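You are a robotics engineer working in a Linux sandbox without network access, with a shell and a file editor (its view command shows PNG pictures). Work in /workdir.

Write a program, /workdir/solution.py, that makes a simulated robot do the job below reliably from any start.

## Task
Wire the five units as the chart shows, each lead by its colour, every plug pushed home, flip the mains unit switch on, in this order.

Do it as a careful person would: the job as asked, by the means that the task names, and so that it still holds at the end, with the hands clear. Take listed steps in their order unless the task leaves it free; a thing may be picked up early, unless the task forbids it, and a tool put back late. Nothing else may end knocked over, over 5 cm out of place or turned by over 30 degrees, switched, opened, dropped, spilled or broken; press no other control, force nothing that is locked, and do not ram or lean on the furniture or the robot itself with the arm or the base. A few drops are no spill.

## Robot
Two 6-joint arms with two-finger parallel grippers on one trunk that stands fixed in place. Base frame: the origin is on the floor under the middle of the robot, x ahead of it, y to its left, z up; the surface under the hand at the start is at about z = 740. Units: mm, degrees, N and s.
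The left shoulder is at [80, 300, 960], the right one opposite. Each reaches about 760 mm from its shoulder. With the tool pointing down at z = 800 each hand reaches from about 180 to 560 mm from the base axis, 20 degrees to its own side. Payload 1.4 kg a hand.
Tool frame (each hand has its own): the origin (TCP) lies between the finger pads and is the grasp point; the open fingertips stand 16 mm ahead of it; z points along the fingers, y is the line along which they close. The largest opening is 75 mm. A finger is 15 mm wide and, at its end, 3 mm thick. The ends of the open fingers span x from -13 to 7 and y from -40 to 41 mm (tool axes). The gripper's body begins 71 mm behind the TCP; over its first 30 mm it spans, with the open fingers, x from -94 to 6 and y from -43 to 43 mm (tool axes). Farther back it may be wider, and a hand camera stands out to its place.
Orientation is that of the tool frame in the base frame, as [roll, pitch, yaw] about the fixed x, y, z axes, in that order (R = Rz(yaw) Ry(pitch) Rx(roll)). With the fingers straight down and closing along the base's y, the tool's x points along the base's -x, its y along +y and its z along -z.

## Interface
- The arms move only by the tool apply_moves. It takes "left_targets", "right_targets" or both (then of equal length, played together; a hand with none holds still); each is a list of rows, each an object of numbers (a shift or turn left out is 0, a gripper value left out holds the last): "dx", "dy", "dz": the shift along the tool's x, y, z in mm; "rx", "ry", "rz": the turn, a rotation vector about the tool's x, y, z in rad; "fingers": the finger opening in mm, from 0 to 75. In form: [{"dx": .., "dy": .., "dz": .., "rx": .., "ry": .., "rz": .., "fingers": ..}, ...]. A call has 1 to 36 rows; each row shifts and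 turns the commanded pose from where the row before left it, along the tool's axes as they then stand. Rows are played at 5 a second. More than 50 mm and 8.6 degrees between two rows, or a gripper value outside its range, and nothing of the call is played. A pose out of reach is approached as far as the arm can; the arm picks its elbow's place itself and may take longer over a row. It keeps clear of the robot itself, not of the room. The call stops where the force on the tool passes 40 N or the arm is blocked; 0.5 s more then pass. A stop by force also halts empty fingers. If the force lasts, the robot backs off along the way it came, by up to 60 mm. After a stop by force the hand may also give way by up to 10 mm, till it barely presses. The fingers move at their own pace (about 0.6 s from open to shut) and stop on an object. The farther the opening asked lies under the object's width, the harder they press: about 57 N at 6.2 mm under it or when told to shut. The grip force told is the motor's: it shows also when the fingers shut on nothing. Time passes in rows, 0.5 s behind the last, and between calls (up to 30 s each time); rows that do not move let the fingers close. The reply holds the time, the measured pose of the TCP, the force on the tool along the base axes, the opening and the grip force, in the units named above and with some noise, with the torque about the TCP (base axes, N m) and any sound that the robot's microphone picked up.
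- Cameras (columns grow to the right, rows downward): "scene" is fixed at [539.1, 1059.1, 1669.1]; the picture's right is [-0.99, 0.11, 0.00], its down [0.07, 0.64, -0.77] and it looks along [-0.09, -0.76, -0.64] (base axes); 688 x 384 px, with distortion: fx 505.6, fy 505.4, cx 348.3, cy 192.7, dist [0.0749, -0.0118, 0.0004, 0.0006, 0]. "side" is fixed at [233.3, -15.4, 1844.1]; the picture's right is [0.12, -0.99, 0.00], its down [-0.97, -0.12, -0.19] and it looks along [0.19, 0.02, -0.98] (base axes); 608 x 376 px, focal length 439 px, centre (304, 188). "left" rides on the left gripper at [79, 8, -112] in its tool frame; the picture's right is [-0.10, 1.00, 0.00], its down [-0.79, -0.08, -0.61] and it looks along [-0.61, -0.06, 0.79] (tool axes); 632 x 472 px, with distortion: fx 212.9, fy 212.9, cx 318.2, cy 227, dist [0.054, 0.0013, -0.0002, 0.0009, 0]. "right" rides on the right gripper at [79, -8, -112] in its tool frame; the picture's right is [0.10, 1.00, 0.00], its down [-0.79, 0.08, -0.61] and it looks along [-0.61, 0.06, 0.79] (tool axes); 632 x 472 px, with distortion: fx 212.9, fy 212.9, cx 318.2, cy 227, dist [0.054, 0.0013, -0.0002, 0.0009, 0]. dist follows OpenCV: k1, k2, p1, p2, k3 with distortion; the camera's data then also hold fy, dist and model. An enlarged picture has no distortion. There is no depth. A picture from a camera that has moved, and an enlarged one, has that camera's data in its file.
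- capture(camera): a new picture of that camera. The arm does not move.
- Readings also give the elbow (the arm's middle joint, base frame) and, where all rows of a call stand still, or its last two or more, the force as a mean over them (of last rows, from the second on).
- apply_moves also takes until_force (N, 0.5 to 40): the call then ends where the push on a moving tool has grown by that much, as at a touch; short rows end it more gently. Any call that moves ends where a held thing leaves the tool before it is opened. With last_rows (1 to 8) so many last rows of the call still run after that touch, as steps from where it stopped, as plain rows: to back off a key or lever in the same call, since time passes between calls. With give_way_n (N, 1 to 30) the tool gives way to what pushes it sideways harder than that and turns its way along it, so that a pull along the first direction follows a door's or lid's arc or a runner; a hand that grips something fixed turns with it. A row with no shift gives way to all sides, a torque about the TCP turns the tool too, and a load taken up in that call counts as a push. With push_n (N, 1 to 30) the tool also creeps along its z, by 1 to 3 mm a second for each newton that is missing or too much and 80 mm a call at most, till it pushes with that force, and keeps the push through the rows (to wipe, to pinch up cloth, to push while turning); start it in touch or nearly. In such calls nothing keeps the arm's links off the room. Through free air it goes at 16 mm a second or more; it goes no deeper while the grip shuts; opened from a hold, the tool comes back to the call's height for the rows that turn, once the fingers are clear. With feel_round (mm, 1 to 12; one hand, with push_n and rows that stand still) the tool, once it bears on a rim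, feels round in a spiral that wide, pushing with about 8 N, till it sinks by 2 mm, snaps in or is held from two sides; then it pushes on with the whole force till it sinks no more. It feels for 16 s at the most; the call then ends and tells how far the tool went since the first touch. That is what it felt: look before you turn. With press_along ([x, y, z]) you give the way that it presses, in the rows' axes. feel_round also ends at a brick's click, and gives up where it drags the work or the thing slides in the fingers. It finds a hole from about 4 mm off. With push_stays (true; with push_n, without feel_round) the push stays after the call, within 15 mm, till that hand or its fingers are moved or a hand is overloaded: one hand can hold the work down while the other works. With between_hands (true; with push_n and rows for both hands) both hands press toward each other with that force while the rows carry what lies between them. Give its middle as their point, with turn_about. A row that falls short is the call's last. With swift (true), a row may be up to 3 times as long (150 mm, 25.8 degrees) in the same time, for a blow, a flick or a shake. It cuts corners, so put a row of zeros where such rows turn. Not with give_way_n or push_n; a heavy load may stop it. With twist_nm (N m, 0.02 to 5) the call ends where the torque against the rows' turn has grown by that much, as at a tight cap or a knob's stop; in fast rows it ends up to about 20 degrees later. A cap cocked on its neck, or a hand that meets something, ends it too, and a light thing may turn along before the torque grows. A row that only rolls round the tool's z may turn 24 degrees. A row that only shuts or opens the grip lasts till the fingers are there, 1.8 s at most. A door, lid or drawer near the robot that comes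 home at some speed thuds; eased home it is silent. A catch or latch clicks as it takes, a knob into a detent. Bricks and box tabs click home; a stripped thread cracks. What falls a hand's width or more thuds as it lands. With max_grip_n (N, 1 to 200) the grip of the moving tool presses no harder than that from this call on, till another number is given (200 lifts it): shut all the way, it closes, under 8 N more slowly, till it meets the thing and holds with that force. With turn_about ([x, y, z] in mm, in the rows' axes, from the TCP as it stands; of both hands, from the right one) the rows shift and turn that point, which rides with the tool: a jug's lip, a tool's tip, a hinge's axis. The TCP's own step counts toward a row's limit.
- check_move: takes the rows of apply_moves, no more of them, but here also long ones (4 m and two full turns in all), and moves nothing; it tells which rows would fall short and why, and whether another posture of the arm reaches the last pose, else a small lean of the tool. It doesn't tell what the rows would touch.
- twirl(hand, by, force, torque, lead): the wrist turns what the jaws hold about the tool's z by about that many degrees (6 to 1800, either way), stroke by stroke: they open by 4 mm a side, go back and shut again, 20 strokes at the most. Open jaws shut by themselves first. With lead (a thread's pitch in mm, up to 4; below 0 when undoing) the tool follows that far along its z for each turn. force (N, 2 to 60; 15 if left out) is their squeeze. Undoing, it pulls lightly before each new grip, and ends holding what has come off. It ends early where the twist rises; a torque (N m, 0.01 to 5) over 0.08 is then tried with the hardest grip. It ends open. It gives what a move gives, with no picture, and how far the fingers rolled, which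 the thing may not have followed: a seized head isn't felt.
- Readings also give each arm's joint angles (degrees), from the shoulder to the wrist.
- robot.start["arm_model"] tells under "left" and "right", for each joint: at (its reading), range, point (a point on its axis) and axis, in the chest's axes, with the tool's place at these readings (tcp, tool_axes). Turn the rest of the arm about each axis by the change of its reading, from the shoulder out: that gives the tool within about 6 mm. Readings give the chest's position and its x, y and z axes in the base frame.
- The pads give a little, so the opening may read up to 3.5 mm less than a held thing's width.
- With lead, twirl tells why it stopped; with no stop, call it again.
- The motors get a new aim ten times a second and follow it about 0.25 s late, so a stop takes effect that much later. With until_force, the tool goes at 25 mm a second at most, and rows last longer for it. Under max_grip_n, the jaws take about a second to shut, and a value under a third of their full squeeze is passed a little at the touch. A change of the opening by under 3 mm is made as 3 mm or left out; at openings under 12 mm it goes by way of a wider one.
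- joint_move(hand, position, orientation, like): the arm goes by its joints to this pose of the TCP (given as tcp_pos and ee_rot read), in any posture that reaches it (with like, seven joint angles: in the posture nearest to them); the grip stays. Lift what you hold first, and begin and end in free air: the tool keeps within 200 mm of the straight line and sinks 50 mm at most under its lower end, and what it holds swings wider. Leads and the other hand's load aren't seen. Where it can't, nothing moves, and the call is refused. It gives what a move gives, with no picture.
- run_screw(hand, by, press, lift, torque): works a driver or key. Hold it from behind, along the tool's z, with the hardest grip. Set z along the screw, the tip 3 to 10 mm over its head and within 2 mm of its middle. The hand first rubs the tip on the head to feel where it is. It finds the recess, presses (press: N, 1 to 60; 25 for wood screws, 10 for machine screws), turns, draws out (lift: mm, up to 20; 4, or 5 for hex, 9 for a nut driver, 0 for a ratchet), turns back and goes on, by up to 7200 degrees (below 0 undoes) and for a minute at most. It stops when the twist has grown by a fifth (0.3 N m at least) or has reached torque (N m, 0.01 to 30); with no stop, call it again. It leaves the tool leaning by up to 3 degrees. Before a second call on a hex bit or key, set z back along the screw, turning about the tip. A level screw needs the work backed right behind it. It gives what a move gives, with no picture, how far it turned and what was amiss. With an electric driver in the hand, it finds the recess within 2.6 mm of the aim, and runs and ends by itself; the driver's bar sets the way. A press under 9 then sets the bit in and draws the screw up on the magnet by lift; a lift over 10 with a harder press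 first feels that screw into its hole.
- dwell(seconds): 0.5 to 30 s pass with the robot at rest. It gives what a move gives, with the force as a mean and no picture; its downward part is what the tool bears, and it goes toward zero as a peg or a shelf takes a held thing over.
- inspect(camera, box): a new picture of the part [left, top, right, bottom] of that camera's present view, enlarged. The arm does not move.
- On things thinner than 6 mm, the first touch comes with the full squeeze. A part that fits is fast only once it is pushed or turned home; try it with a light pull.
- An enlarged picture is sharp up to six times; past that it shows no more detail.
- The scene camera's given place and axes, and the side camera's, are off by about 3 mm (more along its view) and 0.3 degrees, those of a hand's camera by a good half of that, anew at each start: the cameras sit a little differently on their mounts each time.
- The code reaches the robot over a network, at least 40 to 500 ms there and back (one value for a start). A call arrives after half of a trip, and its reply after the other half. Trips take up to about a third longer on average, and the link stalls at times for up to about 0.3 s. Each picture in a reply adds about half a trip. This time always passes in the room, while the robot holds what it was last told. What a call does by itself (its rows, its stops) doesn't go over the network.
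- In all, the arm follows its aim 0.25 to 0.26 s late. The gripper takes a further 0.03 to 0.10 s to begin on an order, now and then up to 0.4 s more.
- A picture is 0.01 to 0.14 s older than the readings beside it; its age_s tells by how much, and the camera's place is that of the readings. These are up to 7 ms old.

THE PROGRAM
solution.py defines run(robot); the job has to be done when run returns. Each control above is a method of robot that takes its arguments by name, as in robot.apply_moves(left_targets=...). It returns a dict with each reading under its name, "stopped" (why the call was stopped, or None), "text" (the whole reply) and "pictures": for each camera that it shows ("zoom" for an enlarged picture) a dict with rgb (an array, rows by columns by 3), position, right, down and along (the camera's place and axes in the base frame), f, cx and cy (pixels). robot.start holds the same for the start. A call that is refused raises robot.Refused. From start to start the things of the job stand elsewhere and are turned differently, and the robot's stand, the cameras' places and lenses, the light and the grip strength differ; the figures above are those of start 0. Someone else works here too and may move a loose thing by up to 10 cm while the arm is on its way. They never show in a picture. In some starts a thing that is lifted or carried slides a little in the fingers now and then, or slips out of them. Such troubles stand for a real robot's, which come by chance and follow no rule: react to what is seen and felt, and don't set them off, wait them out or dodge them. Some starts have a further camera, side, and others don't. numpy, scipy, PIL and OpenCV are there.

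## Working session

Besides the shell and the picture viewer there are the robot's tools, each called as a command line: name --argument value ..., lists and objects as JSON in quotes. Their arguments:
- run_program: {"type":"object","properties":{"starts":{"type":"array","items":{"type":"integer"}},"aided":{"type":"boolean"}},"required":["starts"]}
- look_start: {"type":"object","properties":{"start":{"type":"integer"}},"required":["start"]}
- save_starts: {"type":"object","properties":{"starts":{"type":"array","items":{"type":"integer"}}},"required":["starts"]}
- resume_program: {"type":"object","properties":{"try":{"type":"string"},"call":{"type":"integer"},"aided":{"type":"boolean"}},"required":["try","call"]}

Start 0 reads:
clock: 0.0
left_tcp_pos: [397.8, 300.0, 885.8]
left_ee_rot: [179.3, 0.4, 179.3]
left_ft_force: [0.2, -0.6, 0.4]
left_wrist_torque: [0.0, 0.04, -0.02]
left_width: 74.9
left_grip_force: 0.0
left_joint angles: [0.4, 26.5, 0.0, 93.4, 59.7, 90.7, -0.4]
left_elbow: [197.9, 299.2, 1196.2]
right_tcp_pos: [397.8, -299.7, 884.6]
right_ee_rot: [-179.4, 0.3, -179.3]
right_ft_force: [-0.3, 0.3, 0.2]
right_wrist_torque: [-0.01, -0.04, -0.03]
right_width: 74.9
right_grip_force: 0.0
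right_joint angles: [0.4, 26.7, 0.0, 93.4, 59.6, 90.6, -0.4]
right_elbow: [198.9, -298.9, 1196.1]
chest position: [0.0, -0.0, 960.1]
chest axes: [[1.0, 0.0, 0.0], [0.0, 1.0, 0.0], [0.0, 0.0, 1.0]]
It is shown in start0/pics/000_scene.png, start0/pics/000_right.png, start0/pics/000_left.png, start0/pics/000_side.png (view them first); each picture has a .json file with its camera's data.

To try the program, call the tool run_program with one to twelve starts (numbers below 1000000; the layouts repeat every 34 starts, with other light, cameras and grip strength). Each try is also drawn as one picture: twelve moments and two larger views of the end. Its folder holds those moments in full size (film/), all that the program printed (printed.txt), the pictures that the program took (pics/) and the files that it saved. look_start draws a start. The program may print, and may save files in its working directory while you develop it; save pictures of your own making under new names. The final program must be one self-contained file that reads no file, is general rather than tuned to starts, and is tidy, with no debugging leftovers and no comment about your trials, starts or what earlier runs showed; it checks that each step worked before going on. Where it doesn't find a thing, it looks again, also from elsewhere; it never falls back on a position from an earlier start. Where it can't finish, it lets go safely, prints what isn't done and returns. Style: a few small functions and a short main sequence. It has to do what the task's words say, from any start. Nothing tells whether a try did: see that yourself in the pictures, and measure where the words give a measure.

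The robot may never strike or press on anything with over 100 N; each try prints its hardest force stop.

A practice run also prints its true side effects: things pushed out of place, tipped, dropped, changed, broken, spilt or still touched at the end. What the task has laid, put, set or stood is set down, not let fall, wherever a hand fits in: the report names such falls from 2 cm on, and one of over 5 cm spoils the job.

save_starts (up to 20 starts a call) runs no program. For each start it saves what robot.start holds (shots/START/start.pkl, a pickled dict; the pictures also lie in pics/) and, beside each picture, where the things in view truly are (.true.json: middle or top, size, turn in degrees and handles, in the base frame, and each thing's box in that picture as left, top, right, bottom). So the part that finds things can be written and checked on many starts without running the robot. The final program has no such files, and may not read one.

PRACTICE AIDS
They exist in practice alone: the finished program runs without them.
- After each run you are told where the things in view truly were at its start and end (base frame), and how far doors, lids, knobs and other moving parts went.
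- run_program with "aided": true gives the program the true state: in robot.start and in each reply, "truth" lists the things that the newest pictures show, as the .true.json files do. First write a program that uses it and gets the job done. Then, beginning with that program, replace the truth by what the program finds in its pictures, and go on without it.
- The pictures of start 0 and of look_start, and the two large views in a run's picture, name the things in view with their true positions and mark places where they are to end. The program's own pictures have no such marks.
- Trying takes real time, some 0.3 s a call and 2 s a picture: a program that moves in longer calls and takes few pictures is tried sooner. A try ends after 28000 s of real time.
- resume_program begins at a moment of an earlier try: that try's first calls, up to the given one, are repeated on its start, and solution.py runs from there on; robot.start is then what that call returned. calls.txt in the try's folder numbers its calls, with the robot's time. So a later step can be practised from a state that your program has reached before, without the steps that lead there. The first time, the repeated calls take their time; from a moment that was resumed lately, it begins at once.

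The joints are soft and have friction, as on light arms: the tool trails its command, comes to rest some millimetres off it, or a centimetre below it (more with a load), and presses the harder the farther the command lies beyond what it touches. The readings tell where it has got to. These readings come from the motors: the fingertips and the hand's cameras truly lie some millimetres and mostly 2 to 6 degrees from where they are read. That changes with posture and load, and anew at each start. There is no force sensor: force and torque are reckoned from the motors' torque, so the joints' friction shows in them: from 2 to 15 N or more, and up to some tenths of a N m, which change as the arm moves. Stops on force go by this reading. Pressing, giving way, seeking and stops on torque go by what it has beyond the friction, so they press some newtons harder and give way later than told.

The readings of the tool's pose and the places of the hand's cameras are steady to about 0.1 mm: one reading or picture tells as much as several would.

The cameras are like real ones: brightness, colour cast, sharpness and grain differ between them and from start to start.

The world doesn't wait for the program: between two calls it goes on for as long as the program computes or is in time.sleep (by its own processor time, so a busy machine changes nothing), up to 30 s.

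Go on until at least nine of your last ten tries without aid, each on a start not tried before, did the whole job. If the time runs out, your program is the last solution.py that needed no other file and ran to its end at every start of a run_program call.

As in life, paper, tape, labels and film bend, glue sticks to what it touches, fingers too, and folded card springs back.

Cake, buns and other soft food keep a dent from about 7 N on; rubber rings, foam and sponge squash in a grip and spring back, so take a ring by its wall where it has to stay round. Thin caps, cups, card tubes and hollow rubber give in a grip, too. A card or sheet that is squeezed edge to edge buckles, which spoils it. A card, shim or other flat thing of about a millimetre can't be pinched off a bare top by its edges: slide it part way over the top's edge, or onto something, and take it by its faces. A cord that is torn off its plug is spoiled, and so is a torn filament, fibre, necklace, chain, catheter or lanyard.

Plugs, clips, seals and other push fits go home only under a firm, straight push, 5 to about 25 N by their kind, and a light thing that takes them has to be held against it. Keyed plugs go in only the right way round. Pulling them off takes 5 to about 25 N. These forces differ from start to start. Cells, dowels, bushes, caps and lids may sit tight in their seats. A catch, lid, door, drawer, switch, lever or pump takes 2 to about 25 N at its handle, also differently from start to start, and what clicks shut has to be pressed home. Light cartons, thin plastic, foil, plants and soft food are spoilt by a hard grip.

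```bash
cd /workdir; ls -laR . | head -60; cat start0/pics/*.json; nproc; free -g; python3 -c "import cv2, scipy, numpy; print(cv2.__version__, scipy.__version__, numpy.__version__)"; pip list 2>/dev/null
```

```text
.:
total 16
drwxr-xr-x  4 agent agent 4096 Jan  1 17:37 .
drwxr-xr-x 22 root  root  4096 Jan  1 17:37 ..
drwxr-xr-x  2 agent agent 4096 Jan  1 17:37 pics
drwxr-xr-x  3 agent agent 4096 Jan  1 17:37 start0

./pics:
total 8
drwxr-xr-x 2 agent agent 4096 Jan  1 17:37 .
drwxr-xr-x 4 agent agent 4096 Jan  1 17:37 ..

./start0:
total 12
drwxr-xr-x 3 agent agent 4096 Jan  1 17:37 .
drwxr-xr-x 4 agent agent 4096 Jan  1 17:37 ..
drwxr-xr-x 2 agent agent 4096 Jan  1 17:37 pics

./start0/pics:
total 1448
drwxr-xr-x 2 agent agent   4096 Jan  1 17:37 .
drwxr-xr-x 3 agent agent   4096 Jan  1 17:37 ..
-rw-r--r-- 1 agent agent    272 Jan  1  1970 000_left.json
-rw-r--r-- 1 agent agent 382959 Jan  1  1970 000_left.png
-rw-r--r-- 1 agent agent    272 Jan  1  1970 000_right.json
-rw-r--r-- 1 agent agent 384567 Jan  1  1970 000_right.png
-rw-r--r-- 1 agent agent    274 Jan  1  1970 000_scene.json
-rw-r--r-- 1 agent agent 342675 Jan  1  1970 000_scene.png
-rw-r--r-- 1 agent agent    195 Jan  1  1970 000_side.json
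-rw-r--r-- 1 agent agent 339986 Jan  1  1970 000_side.png
{"position": [318.1, 307.8, 997.6], "right": [0.1095, 0.9939, 0.0127], "down": [0.781, -0.0939, 0.6175], "along": [0.6148, -0.0577, -0.7865], "f": 212.9, "cx": 318.2, "cy": 227.0, "fy": 212.9, "dist": [0.054, 0.0013, -0.0002, 0.0009, 0], "model": "radial", "age_s": 0.037}{"position": [317.8, -308.1, 996.2], "right": [-0.1106, 0.9938, -0.01], "down": [0.7827, 0.0933, 0.6154], "along": [0.6125, 0.0602, -0.7882], "f": 212.9, "cx": 318.2, "cy": 227.0, "fy": 212.9, "dist": [0.054, 0.0013, -0.0002, 0.0009, 0], "model": "radial", "age_s": 0.031}{"position": [539.1, 1059.1, 1669.1], "right": [-0.9936, 0.1129, 0.0], "down": [0.0724, 0.6376, -0.7669], "along": [-0.0866, -0.762, -0.6417], "f": 505.6, "cx": 348.3, "cy": 192.7, "fy": 505.4, "dist": [0.0749, -0.0118, 0.0004, 0.0006, 0], "model": "radial", "age_s": 0.064}{"position": [233.3, -15.4, 1844.1], "right": [0.1211, -0.9926, 0.0], "down": [-0.9742, -0.1188, -0.192], "along": [0.1906, 0.0232, -0.9814], "f": 438.9, "cx": 304.0, "cy": 188.0, "age_s": 0.084}2
               total        used        free      shared  buff/cache   available
Mem:               3           0           3           0           0           3
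Swap:              0           0           0
4.12.0 1.16.1 2.3.5
```

View /workdir/start0/pics/000_scene.png

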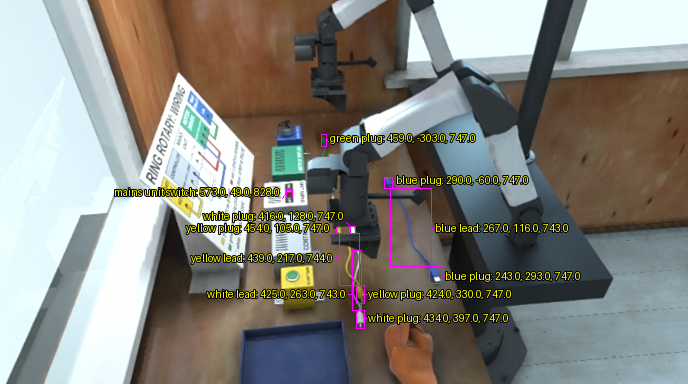

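View /workdir/start0/pics/000_right.png

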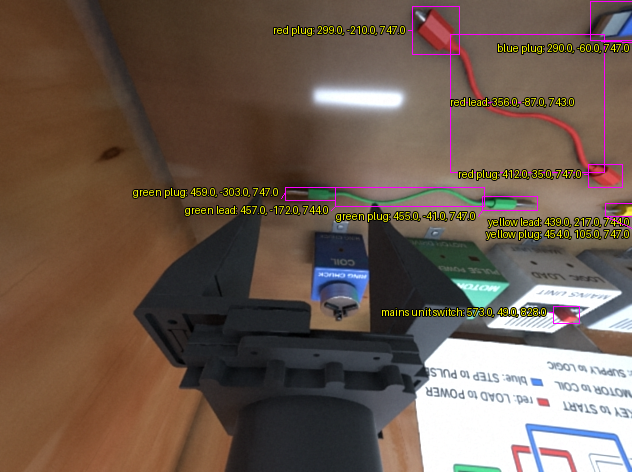

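View /workdir/start0/pics/000_left.png

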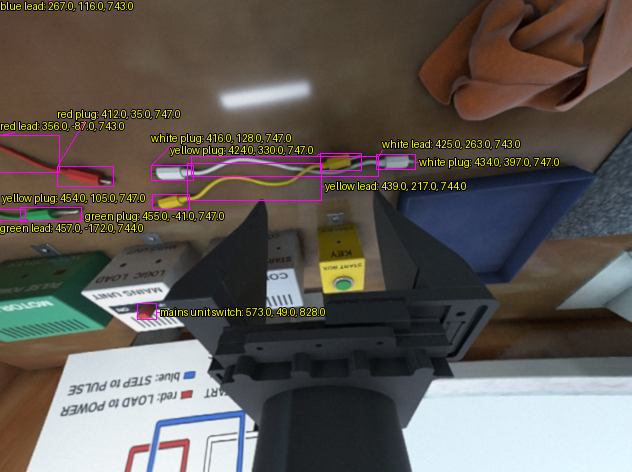

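View /workdir/start0/pics/000_side.png

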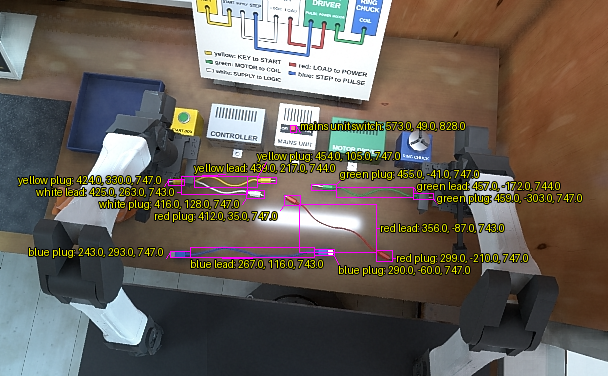

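save_starts --starts '[0,1,2,3,4,5,6,7,8,9,10,11,12,13,14,15,16,17,18,19]'

```text
shots/0: start.pkl, pics/000_scene.true.json, pics/000_right.true.json, pics/000_left.true.json, pics/000_side.true.json
shots/1: start.pkl, pics/000_scene.true.json, pics/000_right.true.json, pics/000_left.true.json, pics/000_side.true.json
shots/2: start.pkl, pics/000_scene.true.json, pics/000_right.true.json, pics/000_left.true.json, pics/000_side.true.json
shots/3: start.pkl, pics/000_scene.true.json, pics/000_right.true.json, pics/000_left.true.json, pics/000_side.true.json
shots/4: start.pkl, pics/000_scene.true.json, pics/000_right.true.json, pics/000_left.true.json, pics/000_side.true.json
shots/5: start.pkl, pics/000_scene.true.json, pics/000_right.true.json, pics/000_left.true.json, pics/000_side.true.json
shots/6: start.pkl, pics/000_scene.true.json, pics/000_right.true.json, pics/000_left.true.json, pics/000_side.true.json
shots/7: start.pkl, pics/000_scene.true.json, pics/000_right.true.json, pics/000_left.true.json, pics/000_side.true.json
shots/8: start.pkl, pics/000_scene.true.json, pics/000_right.true.json, pics/000_left.true.json, pics/000_side.true.json
shots/9: start.pkl, pics/000_scene.true.json, pics/000_right.true.json, pics/000_left.true.json, pics/000_side.true.json
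shots/10: start.pkl, pics/000_scene.true.json, pics/000_right.true.json, pics/000_left.true.json, pics/000_side.true.json
shots/11: start.pkl, pics/000_scene.true.json, pics/000_right.true.json, pics/000_left.true.json, pics/000_side.true.json
shots/12: start.pkl, pics/000_scene.true.json, pics/000_right.true.json, pics/000_left.true.json, pics/000_side.true.json
shots/13: start.pkl, pics/000_scene.true.json, pics/000_right.true.json, pics/000_left.true.json, pics/000_side.true.json
shots/14: start.pkl, pics/000_scene.true.json, pics/000_right.true.json, pics/000_left.true.json, pics/000_side.true.json
shots/15: start.pkl, pics/000_scene.true.json, pics/000_right.true.json, pics/000_left.true.json, pics/000_side.true.json
shots/16: start.pkl, pics/000_scene.true.json, pics/000_right.true.json, pics/000_left.true.json, pics/000_side.true.json
shots/17: start.pkl, pics/000_scene.true.json, pics/000_right.true.json, pics/000_left.true.json, pics/000_side.true.json
shots/18: start.pkl, pics/000_scene.true.json, pics/000_right.true.json, pics/000_left.true.json, pics/000_side.true.json
shots/19: start.pkl, pics/000_scene.true.json, pics/000_right.true.json, pics/000_left.true.json, pics/000_side.true.json
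```

```bash
cd /workdir; ls -R shots | head -50; cat shots/0/pics/*side.true.json; python3 -c "
import pickle
d=pickle.load(open('shots/0/start.pkl','rb'))
for k,v in d.items():
    if k!='pictures': print(k,v)
for k,v in d['pictures'].items(): print(k,{a:(b if a!='rgb' else b.shape) for a,b in v.items()})
"
```

```text
shots:
0
1
10
11
12
13
14
15
16
17
18
19
2
3
4
5
6
7
8
9

shots/0:
pics
start.pkl

shots/0/pics:
000_left.json
000_left.png
000_left.true.json
000_right.json
000_right.png
000_right.true.json
000_scene.json
000_scene.png
000_scene.true.json
000_side.json
000_side.png
000_side.true.json

shots/1:
pics
start.pkl

shots/1/pics:
000_left.json
000_left.png
000_left.true.json
000_right.json
000_right.png
{"time_s": 0.0, "things": [{"name": "yellow lead", "centre": [439.0, 217.0, 744.0], "corners": [[427.0, 307.0, 747.0], [451.0, 128.0, 747.0], [451.0, 128.0, 747.0], [427.0, 307.0, 747.0]], "top_z": 747.0, "box": [194, 176, 257, 187]}, {"name": "yellow plug", "centre": [424.0, 330.0, 747.0], "size": [14.0, 14.0, 50.0], "yaw": 8.0, "tilt": 89, "foot_top_z": [740.0, 754.0], "box": [168, 179, 184, 185]}, {"name": "yellow plug", "centre": [454.0, 105.0, 747.0], "size": [14.0, 14.0, 50.0], "yaw": -172.0, "tilt": 90, "foot_top_z": [740.0, 754.0], "box": [257, 177, 276, 183]}, {"name": "green lead", "centre": [457.0, -172.0, 744.0], "corners": [[455.0, -72.0, 747.0], [458.0, -272.0, 747.0], [458.0, -272.0, 747.0], [455.0, -72.0, 747.0]], "top_z": 747.0, "box": [336, 187, 413, 197]}, {"name": "green plug", "centre": [455.0, -41.0, 747.0], "size": [14.0, 14.0, 66.0], "yaw": 1.0, "tilt": 90, "foot_top_z": [740.0, 754.0], "box": [311, 184, 336, 190]}, {"name": "green plug", "centre": [459.0, -303.0, 747.0], "size": [14.0, 14.0, 66.0], "yaw": -179.0, "tilt": 90, "foot_top_z":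 [740.0, 754.0], "box": [413, 193, 433, 199]}, {"name": "white lead", "centre": [425.0, 263.0, 743.0], "corners": [[417.0, 149.0, 747.0], [417.0, 149.0, 747.0], [432.0, 376.0, 747.0], [432.0, 376.0, 747.0]], "top_z": 747.0, "box": [181, 176, 247, 194]}, {"name": "white plug", "centre": [434.0, 397.0, 747.0], "size": [14.0, 14.0, 46.0], "yaw": -4.0, "tilt": 90, "foot_top_z": [740.0, 754.0]}, {"name": "white plug", "centre": [416.0, 128.0, 747.0], "size": [14.0, 14.0, 46.0], "yaw": 176.0, "tilt": 90, "foot_top_z": [740.0, 754.0], "box": [246, 190, 264, 198]}, {"name": "red lead", "centre": [356.0, -87.0, 743.0], "corners": [[308.0, -191.0, 747.0], [308.0, -191.0, 747.0], [403.0, 16.0, 747.0], [403.0, 16.0, 747.0]], "top_z": 747.0, "box": [299, 204, 376, 252]}, {"name": "red plug", "centre": [412.0, 35.0, 747.0], "size": [14.0, 14.0, 46.0], "yaw": -25.0, "tilt": 90, "foot_top_z": [740.0, 754.0], "box": [284, 195, 300, 205]}, {"name": "red plug", "centre": [299.0, -210.0, 747.0], "size": [14.0, 14.0, 46.0], "yaw": 155.0, "tilt": 90, "foot_top_z": [740.0, 754.0], "box": [376, 250, 392, 261]}, {"name": "blue lead", "centre": [267.0, 116.0, 743.0], "corners": [[246.0, 271.0, 747.0], [287.0, -38.0, 747.0], [287.0, -38.0, 747.0], [246.0, 271.0, 747.0]], "top_z": 747.0, "box": [190, 247, 314, 257]}, {"name": "blue plug", "centre": [243.0, 293.0, 747.0], "size": [15.0, 14.0, 49.0], "yaw": 8.0, "tilt": 90, "foot_top_z": [740.0, 754.0], "box": [170, 251, 190, 257]}, {"name": "blue plug", "centre": [290.0, -60.0, 747.0], "size": [15.0, 14.0, 49.0], "yaw": -172.0, "tilt": 90, "foot_top_z": [740.0, 754.0], "box": [314, 249, 334, 255]}, {"name": "mains unit switch", "centre": [573.0, 49.0, 828.0], "handles": [[573.0, 49.0, 830.0]], "moves": "slides", "axis": [0.0, -1.0, 0.0], "now": 0.0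, "shut_open": [0.0, 18.0], "box": [290, 125, 296, 132]}]}stopped None
text clock: 0.0
left_tcp_pos: [397.8, 300.0, 885.8]
left_ee_rot: [179.3, 0.4, 179.3]
left_ft_force: [0.2, -0.6, 0.4]
left_wrist_torque: [0.0, 0.04, -0.02]
left_width: 74.9
left_grip_force: 0.0
left_joint angles: [0.4, 26.5, 0.0, 93.4, 59.7, 90.7, -0.4]
left_elbow: [197.9, 299.2, 1196.2]
right_tcp_pos: [397.8, -299.7, 884.6]
right_ee_rot: [-179.4, 0.3, -179.3]
right_ft_force: [-0.3, 0.3, 0.2]
right_wrist_torque: [-0.01, -0.04, -0.03]
right_width: 74.9
right_grip_force: 0.0
right_joint angles: [0.4, 26.7, 0.0, 93.4, 59.6, 90.6, -0.4]
right_elbow: [198.9, -298.9, 1196.1]
chest position: [0.0, -0.0, 960.1]
chest axes: [[1.0, 0.0, 0.0], [0.0, 1.0, 0.0], [0.0, 0.0, 1.0]]
clock 0.0
left_tcp_pos [397.8, 300.0, 885.8]
left_ee_rot [179.3, 0.4, 179.3]
left_ft_force [0.2, -0.6, 0.4]
left_wrist_torque [0.0, 0.04, -0.02]
left_width 74.9
left_grip_force 0.0
left_joint angles [0.4, 26.5, 0.0, 93.4, 59.7, 90.7, -0.4]
left_elbow [197.9, 299.2, 1196.2]
right_tcp_pos [397.8, -299.7, 884.6]
right_ee_rot [-179.4, 0.3, -179.3]
right_ft_force [-0.3, 0.3, 0.2]
right_wrist_torque [-0.01, -0.04, -0.03]
right_width 74.9
right_grip_force 0.0
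right_joint angles [0.4, 26.7, 0.0, 93.4, 59.6, 90.6, -0.4]
right_elbow [198.9, -298.9, 1196.1]
chest position [0.0, -0.0, 960.1]
chest axes [[1.0, 0.0, 0.0], [0.0, 1.0, 0.0], [0.0, 0.0, 1.0]]
arm_model {'left': {'at': [0.35, 26.49, 0.0, 93.38, 59.69, 90.67, -0.37], 'range': [[-148.0, 173.0], [-88.0, 118.0], [0.0, 0.0], [2.0, 175.0], [-88.0, 88.0], [2.0, 178.0], [-118.0, 118.0]], 'point': [[60.0, 300.0, -40.9], [80.0, 299.9, 0.0], [80.0, 299.9, 0.0], [197.7, 299.1, 236.3], [440.1, 297.6, 166.3], [480.1, 297.4, 92.6], [440.9, 298.1, 57.0]], 'axis': [[0.0, 0.0, -1.0], [0.0061, 1.0, 0.0], [0.0, 0.0, 0.0], [0.0061, 1.0, 0.0], [0.0061, 1.0, 0.0], [1.0, -0.0061, 0.0077], [-0.0078, -0.0116, 0.9999]], 'slides': [False, False, False, False, False, False, False], 'tcp': [398.0, 300.1, -74.3], 'tool_axes': [[-0.9999, 0.0126, -0.0077], [0.0125, 0.9999, 0.0117], [0.0078, 0.0116, -0.9999]]}, 'right': {'at': [0.36, 26.67, 0.0, 93.44, 59.62, 90.58, -0.37], 'range': [[-148.0, 173.0], [-88.0, 118.0], [0.0, 0.0], [2.0, 175.0], [-88.0, 88.0], [2.0, 178.0], [-118.0, 118.0]], 'point': [[60.0, -300.0, -40.9], [80.0, -299.9, 0.0], [80.0, -299.9, 0.0], [198.5, -299.1, 235.9], [440.5, -297.6, 164.9], [480.4, -297.4, 91.1], [441.0, -298.0, 55.6]], 'axis': [[0.0, 0.0, 1.0], [-0.0062, 1.0, 0.0], [0.0, 0.0, 0.0], [-0.0062, 1.0, 0.0], [-0.0062, 1.0, 0.0], [-1.0, -0.0062, -0.0046], [0.0047, -0.01, -0.9999]], 'slides': [False, False, False, False, False, False, False], 'tcp': [397.7, -299.9, -75.6], 'tool_axes': [[-0.9999, -0.0127, -0.0045], [-0.0126, 0.9999, -0.0101], [0.0047, -0.01, -0.9999]]}}
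scene {'position': array([ 539.1, 1059.1, 1669.1]), 'right': array([-0.9936,  0.1129,  0.    ]), 'down': array([ 0.0724,  0.6376, -0.7669]), 'along': array([-0.0866, -0.762 , -0.6417]), 'f': 505.6, 'cx': 348.3, 'cy': 192.7, 'fy': 505.4, 'dist': array([ 0.0749, -0.0118,  0.0004,  0.0006,  0.    ]), 'model': 'radial', 'age_s': 0.064, 'rgb': (384, 688, 3)}
right {'position': array([ 317.8, -308.1,  996.2]), 'right': array([-0.1106,  0.9938, -0.01  ]), 'down': array([0.7827, 0.0933, 0.6154]), 'along': array([ 0.6125,  0.0602, -0.7882]), 'f': 212.9, 'cx': 318.2, 'cy': 227.0, 'fy': 212.9, 'dist': array([ 0.054 ,  0.0013, -0.0002,  0.0009,  0.    ]), 'model': 'radial', 'age_s': 0.031, 'rgb': (472, 632, 3)}
left {'position': array([318.1, 307.8, 997.6]), 'right': array([0.1095, 0.9939, 0.0127]), 'down': array([ 0.781 , -0.0939,  0.6175]), 'along': array([ 0.6148, -0.0577, -0.7865]), 'f': 212.9, 'cx': 318.2, 'cy': 227.0, 'fy': 212.9, 'dist': array([ 0.054 ,  0.0013, -0.0002,  0.0009,  0.    ]), 'model': 'radial', 'age_s': 0.037, 'rgb': (472, 632, 3)}
side {'position': array([ 233.3,  -15.4, 1844.1]), 'right': array([ 0.1211, -0.9926,  0.    ]), 'down': array([-0.9742, -0.1188, -0.192 ]), 'along': array([ 0.1906,  0.0232, -0.9814]), 'f': 438.9, 'cx': 304.0, 'cy': 188.0, 'age_s': 0.084, 'rgb': (376, 608, 3)}
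```

save_starts --starts '[20,21,22,23,24,25,26,27,28,29,30,31,32,33,34,35,36,37,68,69]'

```text
shots/20: start.pkl, pics/000_scene.true.json, pics/000_right.true.json, pics/000_left.true.json, pics/000_side.true.json
shots/21: start.pkl, pics/000_scene.true.json, pics/000_right.true.json, pics/000_left.true.json, pics/000_side.true.json
shots/22: start.pkl, pics/000_scene.true.json, pics/000_right.true.json, pics/000_left.true.json, pics/000_side.true.json
shots/23: start.pkl, pics/000_scene.true.json, pics/000_right.true.json, pics/000_left.true.json, pics/000_side.true.json
shots/24: start.pkl, pics/000_scene.true.json, pics/000_right.true.json, pics/000_left.true.json, pics/000_side.true.json
shots/25: start.pkl, pics/000_scene.true.json, pics/000_right.true.json, pics/000_left.true.json, pics/000_side.true.json
shots/26: start.pkl, pics/000_scene.true.json, pics/000_right.true.json, pics/000_left.true.json, pics/000_side.true.json
shots/27: start.pkl, pics/000_scene.true.json, pics/000_right.true.json, pics/000_left.true.json, pics/000_side.true.json
shots/28: start.pkl, pics/000_scene.true.json, pics/000_right.true.json, pics/000_left.true.json, pics/000_side.true.json
shots/29: start.pkl, pics/000_scene.true.json, pics/000_right.true.json, pics/000_left.true.json, pics/000_side.true.json
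shots/30: start.pkl, pics/000_scene.true.json, pics/000_right.true.json, pics/000_left.true.json, pics/000_side.true.json
shots/31: start.pkl, pics/000_scene.true.json, pics/000_right.true.json, pics/000_left.true.json, pics/000_side.true.json
shots/32: start.pkl, pics/000_scene.true.json, pics/000_right.true.json, pics/000_left.true.json, pics/000_side.true.json
shots/33: start.pkl, pics/000_scene.true.json, pics/000_right.true.json, pics/000_left.true.json, pics/000_side.true.json
shots/34: start.pkl, pics/000_scene.true.json, pics/000_right.true.json, pics/000_left.true.json, pics/000_side.true.json
shots/35: start.pkl, pics/000_scene.true.json, pics/000_right.true.json, pics/000_left.true.json, pics/000_side.true.json
shots/36: start.pkl, pics/000_scene.true.json, pics/000_right.true.json, pics/000_left.true.json, pics/000_side.true.json
shots/37: start.pkl, pics/000_scene.true.json, pics/000_right.true.json, pics/000_left.true.json, pics/000_side.true.json
shots/68: start.pkl, pics/000_scene.true.json, pics/000_right.true.json, pics/000_left.true.json, pics/000_side.true.json
shots/69: start.pkl, pics/000_scene.true.json, pics/000_right.true.json, pics/000_left.true.json, pics/000_side.true.json
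```

```bash
cd /workdir; mkdir -p w; cat > w/mont.py <<'E'
import pickle,sys,cv2,numpy as np
def mont(ims,cols):
    h=max(i.shape[0] for i in ims); w=max(i.shape[1] for i in ims)
    rows=(len(ims)+cols-1)//cols
    o=np.zeros((rows*h,cols*w,3),np.uint8)
    for k,i in enumerate(ims):
        o[k//cols*h:k//cols*h+i.shape[0],k%cols*w:k%cols*w+i.shape[1]]=i
    return o
if __name__=='__main__':
    cam=sys.argv[1]; ims=[]
    for s in sys.argv[2:]:
        d=pickle.load(open(f'shots/{s}/start.pkl','rb'))
        if cam not in d['pictures']: print('no',s); continue
        im=d['pictures'][cam]['rgb'][...,::-1].copy()
        cv2.putText(im,s,(5,25),0,0.9,(0,255,255),2); ims.append(im)
    cv2.imwrite('w/m.png',mont(ims,3))
E
python3 w/mont.py side 0 1 2 3 4 5 6 7 8 9 10 11; cp w/m.png w/m1.png;  python3 w/mont.py scene 0 1 2 3 4 5 6 7 8 9 10 11
```

```text
(no output)
```

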